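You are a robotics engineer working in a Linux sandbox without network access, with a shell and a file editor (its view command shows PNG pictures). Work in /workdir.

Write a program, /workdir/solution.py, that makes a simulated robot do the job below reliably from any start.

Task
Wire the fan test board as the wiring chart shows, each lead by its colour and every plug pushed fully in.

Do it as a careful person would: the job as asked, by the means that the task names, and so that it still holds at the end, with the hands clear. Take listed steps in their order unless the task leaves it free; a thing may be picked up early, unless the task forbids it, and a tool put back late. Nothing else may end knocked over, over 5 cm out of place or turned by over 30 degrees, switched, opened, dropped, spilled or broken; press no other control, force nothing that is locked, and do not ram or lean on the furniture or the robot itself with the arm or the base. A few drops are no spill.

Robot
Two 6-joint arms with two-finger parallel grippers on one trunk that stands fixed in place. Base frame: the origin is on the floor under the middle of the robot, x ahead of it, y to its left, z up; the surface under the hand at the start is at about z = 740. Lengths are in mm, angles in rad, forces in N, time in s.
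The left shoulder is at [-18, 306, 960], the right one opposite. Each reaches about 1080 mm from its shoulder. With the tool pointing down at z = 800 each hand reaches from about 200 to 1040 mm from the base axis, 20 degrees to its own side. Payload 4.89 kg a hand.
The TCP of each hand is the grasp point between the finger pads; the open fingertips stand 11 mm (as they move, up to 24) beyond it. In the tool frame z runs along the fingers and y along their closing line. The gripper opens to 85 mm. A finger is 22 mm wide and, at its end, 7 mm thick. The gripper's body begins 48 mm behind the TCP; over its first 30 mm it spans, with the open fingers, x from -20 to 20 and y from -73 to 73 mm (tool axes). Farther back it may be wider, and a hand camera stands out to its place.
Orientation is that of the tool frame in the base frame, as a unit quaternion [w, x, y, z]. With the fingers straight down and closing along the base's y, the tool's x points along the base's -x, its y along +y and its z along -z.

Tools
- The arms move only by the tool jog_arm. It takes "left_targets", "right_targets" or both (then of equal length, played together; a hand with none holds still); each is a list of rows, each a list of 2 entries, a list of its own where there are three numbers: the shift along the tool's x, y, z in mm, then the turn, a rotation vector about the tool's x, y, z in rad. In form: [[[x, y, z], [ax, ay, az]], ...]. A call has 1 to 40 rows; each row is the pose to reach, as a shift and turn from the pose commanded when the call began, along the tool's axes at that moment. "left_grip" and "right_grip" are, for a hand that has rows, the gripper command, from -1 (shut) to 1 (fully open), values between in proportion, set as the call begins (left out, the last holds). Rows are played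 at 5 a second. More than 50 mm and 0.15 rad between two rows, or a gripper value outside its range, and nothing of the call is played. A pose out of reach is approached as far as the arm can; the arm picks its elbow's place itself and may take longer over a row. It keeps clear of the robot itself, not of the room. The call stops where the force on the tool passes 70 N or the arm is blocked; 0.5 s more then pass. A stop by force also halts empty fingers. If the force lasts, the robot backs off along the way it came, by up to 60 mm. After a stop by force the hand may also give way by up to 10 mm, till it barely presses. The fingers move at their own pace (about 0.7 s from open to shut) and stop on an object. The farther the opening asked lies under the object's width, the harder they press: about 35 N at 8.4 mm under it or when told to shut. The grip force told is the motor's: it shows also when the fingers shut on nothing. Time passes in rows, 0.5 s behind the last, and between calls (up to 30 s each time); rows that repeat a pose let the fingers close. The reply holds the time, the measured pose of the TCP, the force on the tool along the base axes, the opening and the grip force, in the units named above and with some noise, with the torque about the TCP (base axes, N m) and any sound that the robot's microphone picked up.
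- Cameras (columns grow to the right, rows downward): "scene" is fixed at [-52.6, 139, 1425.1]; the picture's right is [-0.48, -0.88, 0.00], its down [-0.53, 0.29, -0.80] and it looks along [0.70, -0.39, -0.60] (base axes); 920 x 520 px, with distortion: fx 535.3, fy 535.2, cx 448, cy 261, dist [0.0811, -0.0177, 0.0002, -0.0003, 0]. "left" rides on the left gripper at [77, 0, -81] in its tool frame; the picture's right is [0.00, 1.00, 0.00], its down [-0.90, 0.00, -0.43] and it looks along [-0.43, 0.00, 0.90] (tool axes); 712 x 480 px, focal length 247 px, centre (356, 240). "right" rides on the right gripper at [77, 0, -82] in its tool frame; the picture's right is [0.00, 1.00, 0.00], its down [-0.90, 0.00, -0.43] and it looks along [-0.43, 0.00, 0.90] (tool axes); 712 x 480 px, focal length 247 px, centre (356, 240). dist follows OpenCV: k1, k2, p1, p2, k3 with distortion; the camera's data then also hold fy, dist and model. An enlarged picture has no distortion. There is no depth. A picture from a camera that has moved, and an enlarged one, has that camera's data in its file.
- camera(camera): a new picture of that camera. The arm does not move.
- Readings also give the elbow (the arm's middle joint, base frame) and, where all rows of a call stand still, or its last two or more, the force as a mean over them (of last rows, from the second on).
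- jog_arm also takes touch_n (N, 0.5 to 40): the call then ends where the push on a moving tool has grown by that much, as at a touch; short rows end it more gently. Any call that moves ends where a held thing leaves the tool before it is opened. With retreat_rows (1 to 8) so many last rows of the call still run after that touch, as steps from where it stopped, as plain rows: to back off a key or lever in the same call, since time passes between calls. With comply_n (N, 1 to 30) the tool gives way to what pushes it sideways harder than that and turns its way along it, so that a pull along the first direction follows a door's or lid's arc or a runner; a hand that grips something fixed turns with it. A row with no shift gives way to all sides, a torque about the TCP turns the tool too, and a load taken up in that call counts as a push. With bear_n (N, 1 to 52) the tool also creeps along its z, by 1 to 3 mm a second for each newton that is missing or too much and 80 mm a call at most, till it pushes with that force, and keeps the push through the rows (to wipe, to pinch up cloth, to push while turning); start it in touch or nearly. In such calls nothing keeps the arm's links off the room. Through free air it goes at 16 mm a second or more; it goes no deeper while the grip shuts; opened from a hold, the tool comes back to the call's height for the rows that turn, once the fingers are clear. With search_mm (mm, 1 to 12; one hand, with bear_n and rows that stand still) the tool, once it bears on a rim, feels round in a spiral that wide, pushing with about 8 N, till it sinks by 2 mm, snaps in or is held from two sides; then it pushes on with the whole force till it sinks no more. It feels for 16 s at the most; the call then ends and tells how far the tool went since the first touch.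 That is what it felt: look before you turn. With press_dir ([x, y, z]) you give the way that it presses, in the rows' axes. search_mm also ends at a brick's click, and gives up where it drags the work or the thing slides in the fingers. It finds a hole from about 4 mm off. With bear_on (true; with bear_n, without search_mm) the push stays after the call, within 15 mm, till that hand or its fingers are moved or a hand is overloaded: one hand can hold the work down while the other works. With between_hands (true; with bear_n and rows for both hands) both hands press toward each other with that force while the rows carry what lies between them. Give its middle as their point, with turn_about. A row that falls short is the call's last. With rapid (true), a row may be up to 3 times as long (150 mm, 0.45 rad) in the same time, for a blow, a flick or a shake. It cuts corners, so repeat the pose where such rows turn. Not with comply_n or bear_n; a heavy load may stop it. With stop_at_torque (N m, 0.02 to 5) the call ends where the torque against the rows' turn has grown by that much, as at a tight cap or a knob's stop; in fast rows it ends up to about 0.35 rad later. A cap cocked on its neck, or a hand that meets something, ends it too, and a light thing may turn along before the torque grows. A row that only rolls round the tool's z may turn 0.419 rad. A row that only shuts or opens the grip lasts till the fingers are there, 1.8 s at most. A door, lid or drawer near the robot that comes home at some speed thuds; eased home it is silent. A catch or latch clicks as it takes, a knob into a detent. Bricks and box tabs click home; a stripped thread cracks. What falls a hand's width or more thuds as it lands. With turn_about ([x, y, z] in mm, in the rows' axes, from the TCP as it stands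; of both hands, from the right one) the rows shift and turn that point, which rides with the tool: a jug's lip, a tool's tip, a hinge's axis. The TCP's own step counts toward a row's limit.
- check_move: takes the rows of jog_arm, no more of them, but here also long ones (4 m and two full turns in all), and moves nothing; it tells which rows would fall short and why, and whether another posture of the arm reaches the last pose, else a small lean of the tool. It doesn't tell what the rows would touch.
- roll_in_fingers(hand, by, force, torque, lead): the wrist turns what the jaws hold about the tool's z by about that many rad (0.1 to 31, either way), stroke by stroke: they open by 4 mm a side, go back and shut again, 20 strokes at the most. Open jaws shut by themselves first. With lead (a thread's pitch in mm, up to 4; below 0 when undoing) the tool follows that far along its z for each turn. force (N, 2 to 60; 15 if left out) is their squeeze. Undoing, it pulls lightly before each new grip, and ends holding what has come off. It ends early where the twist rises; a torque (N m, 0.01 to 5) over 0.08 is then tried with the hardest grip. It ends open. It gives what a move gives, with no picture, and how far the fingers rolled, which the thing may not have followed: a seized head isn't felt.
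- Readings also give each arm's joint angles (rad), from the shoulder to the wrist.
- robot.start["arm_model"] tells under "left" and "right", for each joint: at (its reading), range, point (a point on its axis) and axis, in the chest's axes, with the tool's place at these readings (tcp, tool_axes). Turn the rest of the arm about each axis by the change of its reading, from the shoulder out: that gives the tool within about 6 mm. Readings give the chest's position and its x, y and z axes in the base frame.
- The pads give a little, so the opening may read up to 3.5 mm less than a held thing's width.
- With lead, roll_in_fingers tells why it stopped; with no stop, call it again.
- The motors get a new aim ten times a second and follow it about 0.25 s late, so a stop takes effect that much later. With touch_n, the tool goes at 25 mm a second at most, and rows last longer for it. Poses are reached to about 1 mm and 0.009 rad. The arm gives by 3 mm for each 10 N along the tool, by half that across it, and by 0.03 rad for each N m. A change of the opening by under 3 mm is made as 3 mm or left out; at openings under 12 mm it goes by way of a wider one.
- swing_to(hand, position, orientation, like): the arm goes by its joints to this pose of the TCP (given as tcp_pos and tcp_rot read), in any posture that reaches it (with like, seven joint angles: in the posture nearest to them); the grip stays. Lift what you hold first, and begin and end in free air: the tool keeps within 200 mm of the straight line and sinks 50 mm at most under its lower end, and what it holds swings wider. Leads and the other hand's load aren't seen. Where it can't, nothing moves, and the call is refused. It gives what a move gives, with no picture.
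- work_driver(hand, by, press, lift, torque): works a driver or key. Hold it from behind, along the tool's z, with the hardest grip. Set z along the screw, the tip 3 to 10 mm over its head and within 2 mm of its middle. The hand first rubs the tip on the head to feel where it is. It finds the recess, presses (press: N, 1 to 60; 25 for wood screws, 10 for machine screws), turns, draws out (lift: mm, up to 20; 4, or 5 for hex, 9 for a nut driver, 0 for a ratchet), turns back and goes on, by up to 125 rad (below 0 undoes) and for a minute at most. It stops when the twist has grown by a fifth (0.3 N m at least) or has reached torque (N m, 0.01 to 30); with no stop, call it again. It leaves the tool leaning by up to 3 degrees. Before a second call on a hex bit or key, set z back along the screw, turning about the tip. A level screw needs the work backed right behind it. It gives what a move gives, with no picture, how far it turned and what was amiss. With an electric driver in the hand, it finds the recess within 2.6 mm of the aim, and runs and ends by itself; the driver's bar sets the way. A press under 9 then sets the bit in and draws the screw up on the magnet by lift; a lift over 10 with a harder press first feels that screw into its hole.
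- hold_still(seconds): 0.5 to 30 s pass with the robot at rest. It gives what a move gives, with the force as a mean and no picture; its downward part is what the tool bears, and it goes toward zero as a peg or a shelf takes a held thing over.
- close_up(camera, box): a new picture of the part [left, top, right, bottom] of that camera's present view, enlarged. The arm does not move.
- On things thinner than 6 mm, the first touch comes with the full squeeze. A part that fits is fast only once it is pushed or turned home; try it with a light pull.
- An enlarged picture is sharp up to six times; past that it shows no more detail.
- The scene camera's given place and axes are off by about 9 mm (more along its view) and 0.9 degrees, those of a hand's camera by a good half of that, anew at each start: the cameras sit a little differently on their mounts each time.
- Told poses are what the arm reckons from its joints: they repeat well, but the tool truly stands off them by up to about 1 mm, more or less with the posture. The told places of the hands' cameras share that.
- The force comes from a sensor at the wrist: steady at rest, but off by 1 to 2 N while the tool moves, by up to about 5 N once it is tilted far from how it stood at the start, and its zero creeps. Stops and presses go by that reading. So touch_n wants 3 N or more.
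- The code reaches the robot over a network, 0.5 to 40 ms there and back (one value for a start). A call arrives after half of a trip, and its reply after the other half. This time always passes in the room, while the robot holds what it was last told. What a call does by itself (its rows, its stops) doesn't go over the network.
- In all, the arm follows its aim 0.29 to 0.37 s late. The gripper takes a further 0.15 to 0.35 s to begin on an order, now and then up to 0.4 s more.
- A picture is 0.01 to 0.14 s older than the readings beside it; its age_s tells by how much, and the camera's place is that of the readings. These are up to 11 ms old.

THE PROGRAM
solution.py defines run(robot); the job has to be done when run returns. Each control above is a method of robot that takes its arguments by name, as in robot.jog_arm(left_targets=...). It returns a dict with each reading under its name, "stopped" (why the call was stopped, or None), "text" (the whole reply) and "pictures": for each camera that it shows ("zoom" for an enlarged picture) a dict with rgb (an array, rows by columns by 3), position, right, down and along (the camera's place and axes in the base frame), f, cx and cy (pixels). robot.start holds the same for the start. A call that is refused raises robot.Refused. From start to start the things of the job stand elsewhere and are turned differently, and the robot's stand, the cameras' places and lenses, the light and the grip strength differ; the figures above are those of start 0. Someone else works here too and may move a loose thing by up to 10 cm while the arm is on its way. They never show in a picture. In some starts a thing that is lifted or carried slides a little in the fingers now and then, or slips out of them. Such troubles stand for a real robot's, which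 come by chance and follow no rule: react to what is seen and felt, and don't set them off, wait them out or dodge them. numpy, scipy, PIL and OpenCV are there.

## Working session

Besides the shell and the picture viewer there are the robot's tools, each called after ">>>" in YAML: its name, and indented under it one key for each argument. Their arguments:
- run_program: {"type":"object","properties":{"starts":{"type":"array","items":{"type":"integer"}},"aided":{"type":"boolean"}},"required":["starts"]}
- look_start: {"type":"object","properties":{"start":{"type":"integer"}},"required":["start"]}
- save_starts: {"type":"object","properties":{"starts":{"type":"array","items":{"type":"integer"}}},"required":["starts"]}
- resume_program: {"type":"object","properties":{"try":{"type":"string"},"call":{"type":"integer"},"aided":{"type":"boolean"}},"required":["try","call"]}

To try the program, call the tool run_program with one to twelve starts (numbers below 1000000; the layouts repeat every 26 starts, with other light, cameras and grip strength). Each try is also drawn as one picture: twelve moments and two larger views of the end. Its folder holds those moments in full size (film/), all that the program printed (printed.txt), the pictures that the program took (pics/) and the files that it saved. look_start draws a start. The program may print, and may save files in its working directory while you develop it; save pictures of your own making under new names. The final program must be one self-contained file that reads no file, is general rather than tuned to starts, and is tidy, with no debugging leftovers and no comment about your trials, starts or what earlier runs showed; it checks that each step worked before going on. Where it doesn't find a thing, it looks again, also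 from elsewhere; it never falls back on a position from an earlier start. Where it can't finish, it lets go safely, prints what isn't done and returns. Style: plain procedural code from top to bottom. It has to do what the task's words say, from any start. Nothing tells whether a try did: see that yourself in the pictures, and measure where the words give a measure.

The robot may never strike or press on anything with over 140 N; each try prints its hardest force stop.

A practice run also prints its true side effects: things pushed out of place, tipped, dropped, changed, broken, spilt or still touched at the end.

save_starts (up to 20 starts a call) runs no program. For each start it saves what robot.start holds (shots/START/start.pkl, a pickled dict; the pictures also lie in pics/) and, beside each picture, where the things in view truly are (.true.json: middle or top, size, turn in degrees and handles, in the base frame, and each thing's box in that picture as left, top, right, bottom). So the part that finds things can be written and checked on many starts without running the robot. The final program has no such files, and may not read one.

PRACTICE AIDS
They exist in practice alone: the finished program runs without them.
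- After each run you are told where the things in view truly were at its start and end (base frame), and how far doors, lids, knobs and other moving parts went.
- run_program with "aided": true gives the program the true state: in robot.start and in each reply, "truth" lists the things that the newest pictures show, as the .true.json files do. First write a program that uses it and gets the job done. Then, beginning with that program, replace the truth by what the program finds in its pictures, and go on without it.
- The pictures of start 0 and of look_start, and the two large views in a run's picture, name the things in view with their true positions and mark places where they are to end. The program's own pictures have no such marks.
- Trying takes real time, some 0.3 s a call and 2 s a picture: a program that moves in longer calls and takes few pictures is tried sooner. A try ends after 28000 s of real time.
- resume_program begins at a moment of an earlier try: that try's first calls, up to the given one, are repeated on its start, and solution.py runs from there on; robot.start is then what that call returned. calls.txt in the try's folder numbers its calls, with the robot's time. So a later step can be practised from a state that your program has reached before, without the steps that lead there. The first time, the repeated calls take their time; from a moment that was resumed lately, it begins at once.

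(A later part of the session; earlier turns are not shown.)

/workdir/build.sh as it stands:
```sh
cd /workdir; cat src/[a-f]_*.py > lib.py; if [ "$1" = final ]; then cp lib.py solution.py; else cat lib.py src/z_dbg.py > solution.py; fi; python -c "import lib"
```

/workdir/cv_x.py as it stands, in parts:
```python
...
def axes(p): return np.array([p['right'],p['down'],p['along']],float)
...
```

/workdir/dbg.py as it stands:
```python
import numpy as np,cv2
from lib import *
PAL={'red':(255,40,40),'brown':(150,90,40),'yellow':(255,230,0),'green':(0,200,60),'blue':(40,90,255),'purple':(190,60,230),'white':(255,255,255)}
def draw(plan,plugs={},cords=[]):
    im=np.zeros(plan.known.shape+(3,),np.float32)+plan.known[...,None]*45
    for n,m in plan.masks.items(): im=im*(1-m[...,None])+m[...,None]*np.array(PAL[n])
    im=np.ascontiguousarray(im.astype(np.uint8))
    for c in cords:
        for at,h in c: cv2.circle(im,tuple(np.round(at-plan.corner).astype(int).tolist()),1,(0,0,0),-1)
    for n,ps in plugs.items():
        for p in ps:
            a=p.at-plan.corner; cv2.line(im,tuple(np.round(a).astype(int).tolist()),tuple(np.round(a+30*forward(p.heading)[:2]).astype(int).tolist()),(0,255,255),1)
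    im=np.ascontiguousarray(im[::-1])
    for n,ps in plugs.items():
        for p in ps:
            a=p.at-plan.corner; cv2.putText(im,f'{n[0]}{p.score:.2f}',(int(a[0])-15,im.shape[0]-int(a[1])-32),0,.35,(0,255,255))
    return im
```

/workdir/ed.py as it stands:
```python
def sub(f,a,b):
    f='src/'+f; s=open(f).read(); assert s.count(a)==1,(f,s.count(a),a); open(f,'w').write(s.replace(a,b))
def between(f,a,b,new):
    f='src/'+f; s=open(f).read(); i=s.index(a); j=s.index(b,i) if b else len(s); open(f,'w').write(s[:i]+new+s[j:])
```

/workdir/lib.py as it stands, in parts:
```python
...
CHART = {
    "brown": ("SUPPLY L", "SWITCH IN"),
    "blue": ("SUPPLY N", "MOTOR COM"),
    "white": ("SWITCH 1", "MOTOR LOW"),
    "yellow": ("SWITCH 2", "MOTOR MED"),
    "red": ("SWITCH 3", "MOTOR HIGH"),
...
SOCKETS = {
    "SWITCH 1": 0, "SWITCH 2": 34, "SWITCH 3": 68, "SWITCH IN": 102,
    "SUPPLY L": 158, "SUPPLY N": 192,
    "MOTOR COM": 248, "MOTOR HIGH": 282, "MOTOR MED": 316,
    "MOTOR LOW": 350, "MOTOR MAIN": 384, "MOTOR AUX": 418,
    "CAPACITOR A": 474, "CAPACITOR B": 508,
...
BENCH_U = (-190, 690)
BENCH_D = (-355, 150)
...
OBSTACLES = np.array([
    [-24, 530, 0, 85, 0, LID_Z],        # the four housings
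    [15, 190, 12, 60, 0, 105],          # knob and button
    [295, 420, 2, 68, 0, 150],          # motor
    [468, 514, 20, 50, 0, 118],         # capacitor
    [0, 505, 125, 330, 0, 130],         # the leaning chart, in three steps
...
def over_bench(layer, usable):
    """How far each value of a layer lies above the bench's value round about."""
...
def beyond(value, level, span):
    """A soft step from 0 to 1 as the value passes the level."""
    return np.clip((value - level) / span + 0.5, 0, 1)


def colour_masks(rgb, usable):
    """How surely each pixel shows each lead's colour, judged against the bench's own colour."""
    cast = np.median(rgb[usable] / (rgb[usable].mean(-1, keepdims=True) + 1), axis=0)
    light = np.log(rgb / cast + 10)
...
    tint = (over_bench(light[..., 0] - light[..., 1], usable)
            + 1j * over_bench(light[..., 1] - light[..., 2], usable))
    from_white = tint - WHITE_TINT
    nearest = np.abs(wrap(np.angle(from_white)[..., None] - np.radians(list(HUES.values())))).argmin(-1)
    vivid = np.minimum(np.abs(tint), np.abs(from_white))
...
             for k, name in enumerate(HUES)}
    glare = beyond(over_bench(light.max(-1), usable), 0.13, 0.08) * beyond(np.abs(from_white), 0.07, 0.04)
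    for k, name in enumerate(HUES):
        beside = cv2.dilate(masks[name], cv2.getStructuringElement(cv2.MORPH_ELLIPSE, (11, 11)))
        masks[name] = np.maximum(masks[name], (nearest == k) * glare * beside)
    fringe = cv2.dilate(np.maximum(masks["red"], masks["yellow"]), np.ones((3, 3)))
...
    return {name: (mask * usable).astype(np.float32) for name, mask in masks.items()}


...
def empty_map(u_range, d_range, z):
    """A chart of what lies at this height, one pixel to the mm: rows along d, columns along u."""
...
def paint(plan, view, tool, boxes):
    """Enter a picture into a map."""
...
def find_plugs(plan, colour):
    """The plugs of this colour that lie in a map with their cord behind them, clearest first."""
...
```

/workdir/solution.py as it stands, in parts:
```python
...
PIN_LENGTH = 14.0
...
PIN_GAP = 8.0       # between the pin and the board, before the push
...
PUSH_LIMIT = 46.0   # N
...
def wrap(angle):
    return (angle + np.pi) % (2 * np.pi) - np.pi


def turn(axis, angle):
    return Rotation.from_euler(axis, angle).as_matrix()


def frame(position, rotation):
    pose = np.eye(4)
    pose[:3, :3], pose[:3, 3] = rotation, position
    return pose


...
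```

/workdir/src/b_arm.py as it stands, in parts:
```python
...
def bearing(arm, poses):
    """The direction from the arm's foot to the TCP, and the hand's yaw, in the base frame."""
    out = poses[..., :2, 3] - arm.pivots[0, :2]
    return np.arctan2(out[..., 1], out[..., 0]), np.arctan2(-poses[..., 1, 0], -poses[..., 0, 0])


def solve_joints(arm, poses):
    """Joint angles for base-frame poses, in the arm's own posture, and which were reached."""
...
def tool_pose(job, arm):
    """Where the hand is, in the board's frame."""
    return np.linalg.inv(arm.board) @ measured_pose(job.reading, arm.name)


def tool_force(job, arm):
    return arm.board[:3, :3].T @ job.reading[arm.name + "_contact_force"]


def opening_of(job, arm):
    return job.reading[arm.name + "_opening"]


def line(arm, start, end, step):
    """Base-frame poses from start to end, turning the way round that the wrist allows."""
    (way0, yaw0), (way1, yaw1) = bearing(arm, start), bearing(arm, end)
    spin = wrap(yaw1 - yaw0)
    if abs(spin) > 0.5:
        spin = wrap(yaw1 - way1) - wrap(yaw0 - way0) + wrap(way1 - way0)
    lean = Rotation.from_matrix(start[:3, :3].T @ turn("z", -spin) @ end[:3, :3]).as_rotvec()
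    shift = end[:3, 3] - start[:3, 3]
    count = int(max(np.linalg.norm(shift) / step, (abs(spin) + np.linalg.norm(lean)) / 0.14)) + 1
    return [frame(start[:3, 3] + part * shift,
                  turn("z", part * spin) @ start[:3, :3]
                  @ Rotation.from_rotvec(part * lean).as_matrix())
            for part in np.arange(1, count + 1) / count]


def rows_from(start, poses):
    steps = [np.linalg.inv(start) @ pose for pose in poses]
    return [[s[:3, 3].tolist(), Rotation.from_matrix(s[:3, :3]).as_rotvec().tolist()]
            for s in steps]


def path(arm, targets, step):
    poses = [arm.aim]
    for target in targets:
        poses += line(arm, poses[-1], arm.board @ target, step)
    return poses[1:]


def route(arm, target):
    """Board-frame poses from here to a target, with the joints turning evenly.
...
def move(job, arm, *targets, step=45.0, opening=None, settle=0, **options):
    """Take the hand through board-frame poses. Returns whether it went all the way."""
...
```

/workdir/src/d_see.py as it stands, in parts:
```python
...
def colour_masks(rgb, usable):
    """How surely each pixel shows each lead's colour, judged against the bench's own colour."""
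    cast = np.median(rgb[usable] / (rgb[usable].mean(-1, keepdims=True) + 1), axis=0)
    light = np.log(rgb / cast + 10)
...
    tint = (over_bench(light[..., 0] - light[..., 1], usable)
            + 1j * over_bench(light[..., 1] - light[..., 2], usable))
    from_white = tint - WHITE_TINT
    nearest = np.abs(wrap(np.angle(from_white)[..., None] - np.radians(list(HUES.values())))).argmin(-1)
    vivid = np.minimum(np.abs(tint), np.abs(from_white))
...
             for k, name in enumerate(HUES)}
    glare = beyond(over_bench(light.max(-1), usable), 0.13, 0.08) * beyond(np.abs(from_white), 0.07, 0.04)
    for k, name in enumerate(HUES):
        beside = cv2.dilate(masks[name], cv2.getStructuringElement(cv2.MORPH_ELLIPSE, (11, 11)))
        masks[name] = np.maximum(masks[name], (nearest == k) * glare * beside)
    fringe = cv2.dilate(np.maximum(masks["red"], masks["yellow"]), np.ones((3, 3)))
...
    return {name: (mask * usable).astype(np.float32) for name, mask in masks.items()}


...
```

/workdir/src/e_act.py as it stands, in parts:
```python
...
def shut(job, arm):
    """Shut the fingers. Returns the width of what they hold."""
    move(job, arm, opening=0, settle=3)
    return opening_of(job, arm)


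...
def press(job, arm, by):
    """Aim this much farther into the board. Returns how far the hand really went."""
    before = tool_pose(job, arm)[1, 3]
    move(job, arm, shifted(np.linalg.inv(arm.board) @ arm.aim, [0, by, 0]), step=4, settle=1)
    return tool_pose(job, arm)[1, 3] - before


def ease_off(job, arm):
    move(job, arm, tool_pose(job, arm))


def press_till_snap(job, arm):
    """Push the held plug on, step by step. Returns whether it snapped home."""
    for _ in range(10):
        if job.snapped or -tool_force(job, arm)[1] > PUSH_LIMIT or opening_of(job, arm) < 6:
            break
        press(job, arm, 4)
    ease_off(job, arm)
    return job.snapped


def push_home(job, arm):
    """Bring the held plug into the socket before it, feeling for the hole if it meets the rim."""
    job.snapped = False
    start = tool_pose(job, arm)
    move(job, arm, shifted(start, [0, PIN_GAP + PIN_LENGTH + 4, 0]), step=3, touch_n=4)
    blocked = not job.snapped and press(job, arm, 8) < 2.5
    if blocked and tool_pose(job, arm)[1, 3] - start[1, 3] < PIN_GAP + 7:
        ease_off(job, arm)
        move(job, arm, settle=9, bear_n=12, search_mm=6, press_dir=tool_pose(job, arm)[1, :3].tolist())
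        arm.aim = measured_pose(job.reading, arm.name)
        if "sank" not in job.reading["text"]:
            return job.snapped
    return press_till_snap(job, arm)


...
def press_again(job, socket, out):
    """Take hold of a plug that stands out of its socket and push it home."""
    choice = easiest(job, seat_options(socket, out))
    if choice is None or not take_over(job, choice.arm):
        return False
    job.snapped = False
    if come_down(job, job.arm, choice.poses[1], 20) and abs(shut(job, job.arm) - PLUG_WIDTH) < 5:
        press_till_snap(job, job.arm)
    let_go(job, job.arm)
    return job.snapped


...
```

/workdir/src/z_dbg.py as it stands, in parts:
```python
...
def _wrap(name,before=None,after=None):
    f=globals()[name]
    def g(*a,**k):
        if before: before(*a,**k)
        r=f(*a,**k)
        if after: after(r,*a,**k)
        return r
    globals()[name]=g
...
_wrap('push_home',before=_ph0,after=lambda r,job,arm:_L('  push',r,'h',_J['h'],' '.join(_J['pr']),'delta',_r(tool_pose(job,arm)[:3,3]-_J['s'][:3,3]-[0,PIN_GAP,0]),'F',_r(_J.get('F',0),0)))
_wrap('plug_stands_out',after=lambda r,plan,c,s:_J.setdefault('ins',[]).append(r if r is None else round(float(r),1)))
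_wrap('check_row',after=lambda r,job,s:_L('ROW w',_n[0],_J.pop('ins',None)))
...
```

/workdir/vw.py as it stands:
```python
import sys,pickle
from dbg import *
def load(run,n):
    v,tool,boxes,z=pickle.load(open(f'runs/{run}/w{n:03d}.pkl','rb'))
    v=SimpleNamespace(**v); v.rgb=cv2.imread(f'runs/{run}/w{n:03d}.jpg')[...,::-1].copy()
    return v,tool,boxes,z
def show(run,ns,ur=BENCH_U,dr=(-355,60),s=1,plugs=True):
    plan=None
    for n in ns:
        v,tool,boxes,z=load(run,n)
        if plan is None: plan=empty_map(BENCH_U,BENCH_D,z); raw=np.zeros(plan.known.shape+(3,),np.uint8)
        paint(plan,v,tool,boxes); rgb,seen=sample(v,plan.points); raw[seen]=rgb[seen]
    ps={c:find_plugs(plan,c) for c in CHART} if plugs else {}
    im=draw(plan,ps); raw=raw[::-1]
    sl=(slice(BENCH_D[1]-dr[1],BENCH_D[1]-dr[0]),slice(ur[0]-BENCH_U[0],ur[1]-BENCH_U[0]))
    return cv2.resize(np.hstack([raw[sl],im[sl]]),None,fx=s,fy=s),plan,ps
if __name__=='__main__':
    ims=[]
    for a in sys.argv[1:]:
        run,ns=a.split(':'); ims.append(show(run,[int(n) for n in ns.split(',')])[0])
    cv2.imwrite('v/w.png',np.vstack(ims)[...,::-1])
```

View /workdir/v/m.png

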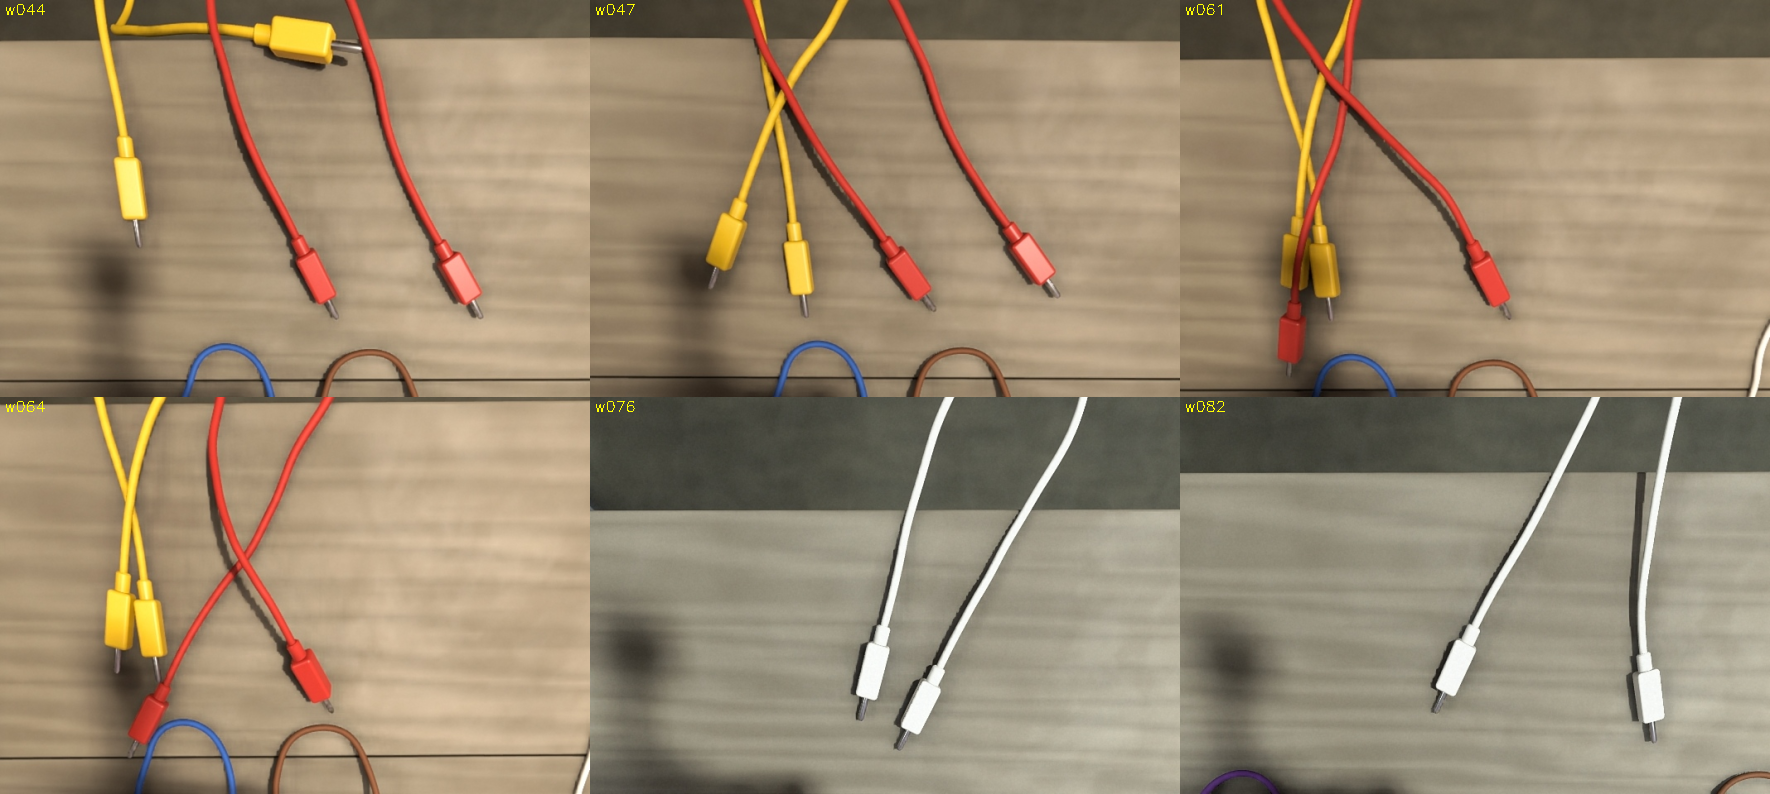

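```bash
cd /workdir && python - <<'E'
from ed import *
between('b_arm.py','def line(','def path(','''def line(arm, start, end, step):
    """Base-frame poses from start to end, turning the way round that the wrist allows."""
    spin = wrap(bearing(arm, end)[1] - bearing(arm, start)[1])
    if abs(spin) > 0.5:
        first, last = solve_joints(arm, np.array([start, end]))[0]
        by_joints = (last - first)[[0, 5]] @ arm.axes[[0, 5], 2]
        spin = by_joints + wrap(spin - by_joints)
    lean = Rotation.from_matrix(start[:3, :3].T @ turn("z", -spin) @ end[:3, :3]).as_rotvec()
    shift = end[:3, 3] - start[:3, 3]
    count = int(max(np.linalg.norm(shift) / step, (abs(spin) + np.linalg.norm(lean)) / 0.14)) + 1
    return [frame(start[:3, 3] + part * shift,
                  turn("z", part * spin) @ start[:3, :3]
                  @ Rotation.from_rotvec(part * lean).as_matrix())
            for part in np.arange(1, count + 1) / count]


def rows_from(start, poses):
    """Poses as the robot's rows. Their turns run on past half a turn."""
    rows, last = [], np.zeros(3)
    for step in np.linalg.inv(start) @ poses:
        twist = Rotation.from_matrix(step[:3, :3]).as_rotvec()
        if twist @ last < -1:
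            twist *= 1 - 2 * np.pi / np.linalg.norm(twist)
        rows.append([step[:3, 3].tolist(), twist.tolist()])
        last = twist
    return rows


''')
between('e_act.py','def press_till_snap(','def push_home(','''def press_till_snap(job, arm, mouth):
    """Push the held plug on, step by step. Returns whether it snapped home.

    A plug that jams askew, once the hand has passed the level at which its pin enters the
    socket's mouth, is let go for a moment, so that the socket can straighten it.
    """
    limits = [24, 32, PUSH_LIMIT]
    for _ in range(20):
        if job.snapped or opening_of(job, arm) < 6:
            break
        if -tool_force(job, arm)[1] > limits[0]:
            limits.pop(0)
            if not limits:
                break
            if tool_pose(job, arm)[1, 3] > mouth + 4.5:
                ease_off(job, arm)
                move(job, arm, opening=16, settle=2)
                shut(job, arm)
        press(job, arm, 4)
    ease_off(job, arm)
    return job.snapped


''')
sub('e_act.py','''    return press_till_snap(job, arm)
''','''    return press_till_snap(job, arm, start[1, 3] + PIN_GAP)
''')
sub('e_act.py','''        press_till_snap(job, job.arm)
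''','''        press_till_snap(job, job.arm, choice.poses[2][1, 3] - PIN_LENGTH)
''')
sub('z_dbg.py',"_wrap('plug_stands_out'","_wrap('shut',after=lambda r,job,arm:_J.setdefault('pr',[]).append('R%.1f'%r))\n_wrap('plug_stands_out'")
E
cat > mkres.py <<'E'
"""mkres.py RUN CALL 'python statements using job' -> solution.py for resume_program"""
import sys,base64,os
os.system('sh build.sh')
run,call,code=sys.argv[1],int(sys.argv[2]),sys.argv[3]
b=base64.b64encode(open(f'runs/{run}/c{call:04d}.pkl','rb').read()).decode()
open('solution.py','a').write(f'''
import base64 as _b
def _run(robot):
    st,pics=_pk.loads(_b.b64decode("{b}"))
    job=SimpleNamespace(robot=robot,reading=robot.start,bench=None,**st)
    robot.start={{'pictures':{{k:dict(v,rgb=None) for k,v in pics.items()}}}}
    _calls[0]={call}
'''+''.join('    '+l+'\n' for l in code.split('\n')))
E
python mkres.py 013_start2 281 "for _ in range(2):
    survey(job); print(seat_one(job,'red'))"; sed -n 279,283p runs/013_start2/calls.txt
```

```text
279 578.6 s jog_arm
280 580.7 s jog_arm
281 582.0 s jog_arm
282 582.0 s check_move
283 582.9 s jog_arm
```

>>> resume_program:
  try: "013_start2"
  call: 281

```text
start 2: the program ran to its end; ended at 671 s after 47 calls; force stops 0; side effects: none; picture: runs/014_start2/film.png
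truly, at the start (base frame, mm): brown test lead middle [741.0, -42.0, 743.0]; brown test plug middle [785.0, -154.0, 746.0], turned -170.0 degrees; brown test plug middle [738.0, -163.0, 746.0], turned -170.0 degrees; blue test lead middle [443.0, -53.0, 743.0]; blue test plug middle [512.0, -153.0, 746.0], turned -157.0 degrees; blue test plug middle [468.0, -172.0, 746.0], turned -157.0 degrees; white test lead middle [998.0, -109.0, 743.0]; white test plug middle [1019.0, -228.0, 746.0], turned 179.0 degrees; white test plug middle [971.0, -227.0, 746.0], turned 179.0 degrees; yellow test lead middle [672.0, -84.0, 743.0]; yellow test plug middle [692.0, -203.0, 746.0], turned 178.0 degrees; yellow test plug middle [644.0, -201.0, 746.0], turned 178.0 degrees; red test lead middle [830.0, 6.0, 743.0]; red test plug middle [906.0, -87.0, 746.0], turned -152.0 degrees; red test plug middle [864.0, -110.0, 746.0], turned -152.0 degrees; green test lead middle [586.0, -41.0, 743.0]
truly, at the end (base frame, mm): brown test lead middle [806.0, -148.0, 768.0]; brown test plug middle [832.0, -263.0, 792.0], turned 180.0 degrees; brown test plug middle [776.0, -263.0, 792.0], turned 180.0 degrees; blue test lead middle [719.0, -149.0, 767.0]; blue test plug middle [742.0, -263.0, 792.0], turned -180.0 degrees; blue test plug middle [686.0, -263.0, 792.0], turned 180.0 degrees; white test lead middle [998.0, -109.0, 743.0]; white test plug middle [1019.0, -228.0, 746.0], turned 179.0 degrees; white test plug middle [971.0, -227.0, 746.0], turned 179.0 degrees; yellow test lead middle [710.0, 107.0, 718.0]; yellow test plug middle [716.0, 1.0, 746.0], turned 6.0 degrees; yellow test plug middle [679.0, 8.0, 746.0], turned -18.0 degrees; red test lead middle [756.0, -158.0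, 773.0]; red test plug middle [866.0, -263.0, 792.0], turned -180.0 degrees; red test plug middle [652.0, -262.0, 792.0], turned 180.0 degrees; green test lead middle [485.0, -149.0, 773.0]
True
True
```

```bash
cd /workdir; python lg.py 014_start2; python mkres.py 013_start2 417 "for _ in range(2):
    survey(job); print(seat_one(job,'red'))"
```

```text
 585.2 SEAT red n2 c281 w2
 585.2 ARM right True [934.6, -275.0, 740.1] [0.1, -4.9, -5.6] | r (162 -248 h28 s0.94) MOTOR HIGH cost 0.00 | ok h 1 6.8/8 9.2/14 9.3/23 9.6/32 R11.9 9.9/7 11.8/15 15.3/16
 634.4 SEAT red n1 c309 w5 | r (80 -243 h99 s0.96) SWITCH 3 tilt 0.22 cost 0.14 | ok h 2 11.8/10 15.7/11
 670.9 END cpu 7
```

>>> resume_program:
  try: "013_start2"
  call: 417

```text
start 2: the program ran to its end; ended at 969 s after 33 calls; force stops 0; side effects: none; picture: runs/015_start2/film.png
truly, at the start (base frame, mm): brown test lead middle [741.0, -42.0, 743.0]; brown test plug middle [785.0, -154.0, 746.0], turned -170.0 degrees; brown test plug middle [738.0, -163.0, 746.0], turned -170.0 degrees; blue test lead middle [443.0, -53.0, 743.0]; blue test plug middle [512.0, -153.0, 746.0], turned -157.0 degrees; blue test plug middle [468.0, -172.0, 746.0], turned -157.0 degrees; white test lead middle [998.0, -109.0, 743.0]; white test plug middle [1019.0, -228.0, 746.0], turned 179.0 degrees; white test plug middle [971.0, -227.0, 746.0], turned 179.0 degrees; yellow test lead middle [672.0, -84.0, 743.0]; yellow test plug middle [692.0, -203.0, 746.0], turned 178.0 degrees; yellow test plug middle [644.0, -201.0, 746.0], turned 178.0 degrees; red test lead middle [830.0, 6.0, 743.0]; red test plug middle [906.0, -87.0, 746.0], turned -152.0 degrees; red test plug middle [864.0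, -110.0, 746.0], turned -152.0 degrees; green test lead middle [586.0, -41.0, 743.0]
truly, at the end (base frame, mm): brown test lead middle [806.0, -148.0, 768.0]; brown test plug middle [832.0, -263.0, 792.0], turned 180.0 degrees; brown test plug middle [776.0, -263.0, 792.0], turned 180.0 degrees; blue test lead middle [716.0, -148.0, 769.0]; blue test plug middle [742.0, -263.0, 792.0], turned -180.0 degrees; blue test plug middle [686.0, -263.0, 792.0], turned 180.0 degrees; white test lead middle [998.0, -109.0, 743.0]; white test plug middle [1019.0, -228.0, 746.0], turned 179.0 degrees; white test plug middle [971.0, -227.0, 746.0], turned 179.0 degrees; yellow test lead middle [671.0, 112.0, 706.0]; yellow test plug middle [761.0, 58.0, 747.0], turned 62.0 degrees; yellow test plug middle [676.0, 14.0, 746.0], turned -7.0 degrees; red test lead middle [659.0, -106.0, 753.0]; red test plug middle [810.0, -63.0, 746.0], turned -94.0 degrees; red test plug middle [652.0, -263.0, 792.0], turned 180.0 degrees; green test lead middle [485.0, -149.0, 773.0]
True
None
```

```bash
cd /workdir; python lg.py 015_start2
```

```text
 914.4 SEAT red n2 c417 w2
 914.4 ARM right True [934.6, -275.0, 740.1] [0.1, -4.9, -5.6] | r (149 -242 h109 s0.96) MOTOR HIGH cost 0.62 | ok h 1 7.5/12 8.0/20 8.4/30 R11.9 9.5/8 12.5/10 13.7/17 16.3/21 20.2/22
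 968.5 SEAT red n1 c446 w5
 968.5 END cpu 6
```

```bash
cd /workdir && sh build.sh && python lg.py 013_start14 485 500 f | cut -c1-150 | head -12; python lg.py 013_start5 210 252 f | cut -c1-150| head -14; python - <<'E'
from vw import *
ims=[show('013_start10',[37,38],(100,500),(-355,-130))[0],show('013_start14',[34,35],(100,500),(-355,-130))[0],show('013_start14',[36],(100,500),(-355,-130))[0],show('013_start5',[15],(200,600),(-355,-130))[0],show('013_start14',[61,62],(100,500),(-355,-130))[0],show('013_start14',[72,73],(100,500),(-355,-130))[0]]
cv2.imwrite('v/w.png',np.hstack([np.vstack(ims[:3]),np.vstack(ims[3:])])[...,::-1])
E
```

```text
 487.4 survey c222 w35
 487.4 SEAT green [(243 -287 h109 s0.75)]
 490.5 closer [266.0, -279.0] w 36
 493.3 survey c229 w38
 493.3 SEAT green [(243 -287 h109 s0.74)]
 496.5 closer [266.0, -279.0] w 39
 499.4 survey c236 w41
 499.4 LAY green [(243 -288 h109 s0.75)]
 210.5 landed [(229 -278 h4 s0.90), (295 -301 h-9 s0.79)]
 210.5 survey c88 w14
 210.5 LAY green [(404 -143 h11 s0.96), (272 -279 h88 s0.84)]
 215.4 closer [349.0, -229.0] w 15
 215.4 lay l145 share 1.00 to [380.0, -250.0] h0 cost 1.71
 225.1 mv r ok touch_n: 3.5 at [436.9, -319.5, 24.3] to [436.4, -319.1, 23.8] F [0.0, 0.0, 0.2] op 17.7
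 227.2 mv r ok opening: 0 at [436.9, -319.5, 24.3] to F [0.1, 0.3, 0.5] op 0.0
 234.4 landed [(403 -143 h10 s0.95), (272 -279 h85 s0.82)]
 234.4 survey c102 w17
 234.4 LAY green [(403 -143 h10 s0.95), (272 -279 h85 s0.82)]
 239.2 closer [354.0, -232.0] w 18
 239.2 unconfirmed 1416 2 right hand would fall short: row 14, 15, 16, 17, 18, 19, 20, 21, 22, 23, 24, 25, 26, 27, 28, 29, 30, 31, 32 (row 14: joint 6
 239.2 lay l135 share 1.00 to [380.0, -250.0] h0 cost 1.79
 248.8 mv r ok touch_n: 3.5 at [425.6, -321.9, 24.5] to [425.3, -321.8, 23.8] F [0.0, -0.6, 0.2] op 18.1
```

View /workdir/v/w.png

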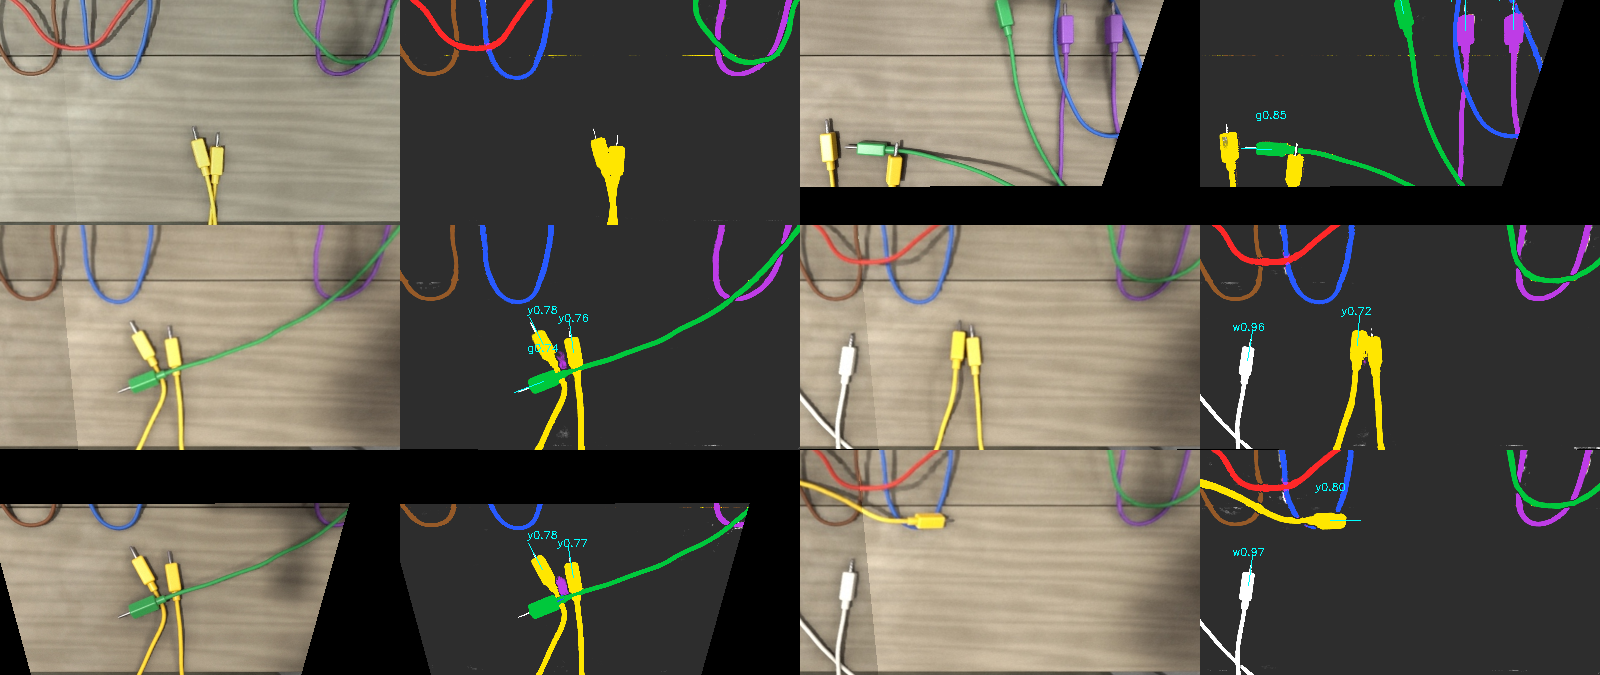

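```bash
cd /workdir && cat > ev.py <<'E'
import sys,glob,re,pickle,importlib
from multiprocessing import Pool
from vw import *
import lib
COL={s:c for c in CHART for s in CHART[c]}
def cases():
    out=[]
    for f in sorted(glob.glob('runs/01[23]_start*/log.txt'))+sorted(glob.glob('runs/01[6-9]_start*/log.txt')):
        run=f.split('/')[1]; seen=None
        for l in open(f):
            m=re.search(r'survey (?:c\d+ w|w \d+ )(\d+)',l)
            if m and not (run=='012_start5' and float(l[:7])>760) and not (run=='012_start10' and float(l[:7])>575) and not (run=='012_start2' and 555<float(l[:7])<618): out.append((run,int(m[1])))
    return out
def one(c):
    run,n=c; plan=empty_map(BENCH_U,BENCH_D,6)
    for k in (n-1,n):
        v,tool,boxes,z=load(run,k); paint(plan,v,tool,boxes)
    seated=[s for s in SOCKETS if any(abs(b[0]+6-SOCKETS[s])<.1 for b in boxes[len(OBSTACLES):])]
    r={}
    for col in CHART:
        want=sum(s not in seated for s in CHART[col])
        if want: r[col]=(want,[(*p.at,p.heading,p.score) for p in find_plugs(plan,col)])
    return c,r
if __name__=='__main__':
    cs=cases()[::int(sys.argv[2]) if len(sys.argv)>2 else 2]
    with Pool(2) as p: R=p.map(one,cs)
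    pickle.dump(R,open(f'v/ev_{sys.argv[1]}.pkl','wb'))
    print(len(cs),'surveys')
    for col in CHART:
        rs=[(c,r[col]) for c,r in R if col in r]
        sc=np.array([p[3] for c,(w,ps) in rs for p in ps[:w]])
        miss=[f'{c[0][2:3]}_{c[0][9:]}:{c[1]}' for c,(w,ps) in rs if len(ps)<w]; extra=[f'{c[0][2:3]}_{c[0][9:]}:{c[1]}' for c,(w,ps) in rs if len(ps)>w]
        print(col,len(sc),'mean %.3f p10 %.2f'%(sc.mean(),np.percentile(sc,10)),'miss',len(miss),miss[:7],'extra',len(extra),extra[:4])
E
time python ev.py a 3
python - <<'E'
from ed import *
sub('d_see.py','''    bright = beyond(over_bench(light.mean(-1), usable), 0.13, 0.08)
    tint = (over_bench(light[..., 0] - light[..., 1], usable)
            + 1j * over_bench(light[..., 1] - light[..., 2], usable))
''','''    bare = usable & (np.ptp(light, axis=-1) < 0.25)
    bright = beyond(over_bench(light.mean(-1), bare), 0.13, 0.08)
    tint = (over_bench(light[..., 0] - light[..., 1], bare)
            + 1j * over_bench(light[..., 1] - light[..., 2], bare))
''')
sub('d_see.py','over_bench(light.max(-1), usable)','over_bench(light.max(-1), bare)')
E
sh build.sh; python ev.py b 3
```

```text
67 surveys
brown 20 mean 0.906 p10 0.81 miss 1 ['2_10:44'] extra 0 []
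blue 43 mean 0.928 p10 0.91 miss 0 [] extra 0 []
white 130 mean 0.970 p10 0.96 miss 1 ['2_10:44'] extra 0 []
yellow 100 mean 0.833 p10 0.72 miss 9 ['2_10:44', '2_5:65', '3_10:11', '3_10:20', '3_10:29', '3_10:38', '3_14:47'] extra 4 ['2_2:8', '2_6:29', '3_14:70', '3_2:8']
red 94 mean 0.930 p10 0.86 miss 6 ['2_10:44', '2_5:20', '3_2:8', '3_2:17', '3_2:27', '3_2:36'] extra 0 []
green 77 mean 0.935 p10 0.89 miss 0 [] extra 0 []
purple 58 mean 0.903 p10 0.80 miss 2 ['2_10:44', '2_5:20'] extra 0 []
67 surveys
brown 20 mean 0.908 p10 0.82 miss 1 ['2_10:44'] extra 0 []
blue 43 mean 0.933 p10 0.92 miss 0 [] extra 0 []
white 130 mean 0.970 p10 0.96 miss 1 ['2_10:44'] extra 0 []
yellow 100 mean 0.826 p10 0.69 miss 9 ['2_10:44', '2_5:65', '3_10:11', '3_10:20', '3_10:29', '3_10:38', '3_14:47'] extra 3 ['2_2:8', '2_6:29', '3_2:8']
red 93 mean 0.931 p10 0.86 miss 7 ['2_10:44', '2_5:11', '2_5:20', '3_2:8', '3_2:17', '3_2:27', '3_2:36'] extra 0 []
green 77 mean 0.935 p10 0.89 miss 0 [] extra 0 []
purple 58 mean 0.905 p10 0.79 miss 2 ['2_10:44', '2_5:20'] extra 0 []
real	0m56.508s
user	1m46.580s
sys	0m3.269s
```

```bash
cd /workdir && sed -n '/^def colour_masks/,/^def box_corners/p' src/d_see.py; python - <<'E'
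from ed import *
sub('d_see.py','''    masks = {name: (nearest == k) * beyond(''','''    chroma = np.ptp(rgb / cast, axis=-1)
    unblurred = beyond(chroma / (cv2.dilate(chroma, np.ones((7, 7))) + 1), 0.36, 0.15)
    masks = {name: (nearest == k) * unblurred * beyond(''')
E
sh build.sh; python ev.py c 3; python - <<'E'
from vw import *
ims=[show('013_start10',[37,38],(100,500),(-355,-130))[0],show('013_start2',[7,8],(0,400),(-355,-130))[0],show('013_start14',[36],(100,500),(-355,-130))[0],show('012_start5',[19,20],(50,450),(-355,-130))[0],show('013_start14',[46,47],(100,500),(-355,-130))[0],show('012_start6',[28,29],(50,450),(-355,-130))[0]]
cv2.imwrite('v/w.png',np.hstack([np.vstack(ims[:3]),np.vstack(ims[3:])])[...,::-1])
E
```

```text
def colour_masks(rgb, usable):
    """How surely each pixel shows each lead's colour, judged against the bench's own colour."""
    cast = np.median(rgb[usable] / (rgb[usable].mean(-1, keepdims=True) + 1), axis=0)
    light = np.log(rgb / cast + 10)
    bare = usable & (np.ptp(light, axis=-1) < 0.25)
    bright = beyond(over_bench(light.mean(-1), bare), 0.13, 0.08)
    tint = (over_bench(light[..., 0] - light[..., 1], bare)
            + 1j * over_bench(light[..., 1] - light[..., 2], bare))
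    from_white = tint - WHITE_TINT
    nearest = np.abs(wrap(np.angle(from_white)[..., None] - np.radians(list(HUES.values())))).argmin(-1)
    vivid = np.minimum(np.abs(tint), np.abs(from_white))
    masks = {name: (nearest == k) * beyond(vivid, 0.25 - 0.13 * bright * (name != "blue"), 0.1)
             for k, name in enumerate(HUES)}
    glare = beyond(over_bench(light.max(-1), bare), 0.13, 0.08) * beyond(np.abs(from_white), 0.07, 0.04)
    for k, name in enumerate(HUES):
        beside = cv2.dilate(masks[name], cv2.getStructuringElement(cv2.MORPH_ELLIPSE, (11, 11)))
        masks[name] = np.maximum(masks[name], (nearest == k) * glare * beside)
    fringe = cv2.dilate(np.maximum(masks["red"], masks["yellow"]), np.ones((3, 3)))
    masks["brown"] = (nearest <= 1) * beyond(tint.real, 0.11, 0.06) * (1 - fringe)
    masks["white"] = bright * beyond(-tint.imag, 0.04, 0.04) * (1 - np.max(list(masks.values()), 0))
    return {name: (mask * usable).astype(np.float32) for name, mask in masks.items()}


def box_corners(box):
67 surveys
brown 20 mean 0.909 p10 0.82 miss 1 ['2_10:44'] extra 0 []
blue 43 mean 0.930 p10 0.92 miss 0 [] extra 0 []
white 130 mean 0.970 p10 0.96 miss 1 ['2_10:44'] extra 0 []
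yellow 100 mean 0.851 p10 0.74 miss 9 ['2_10:44', '2_5:65', '3_10:11', '3_10:20', '3_10:29', '3_10:38', '3_14:47'] extra 1 ['2_6:29']
red 93 mean 0.912 p10 0.88 miss 7 ['2_10:44', '2_5:11', '2_5:20', '3_2:8', '3_2:17', '3_2:27', '3_2:36'] extra 0 []
green 77 mean 0.926 p10 0.88 miss 0 [] extra 0 []
purple 58 mean 0.895 p10 0.80 miss 2 ['2_10:44', '2_5:20'] extra 0 []
```

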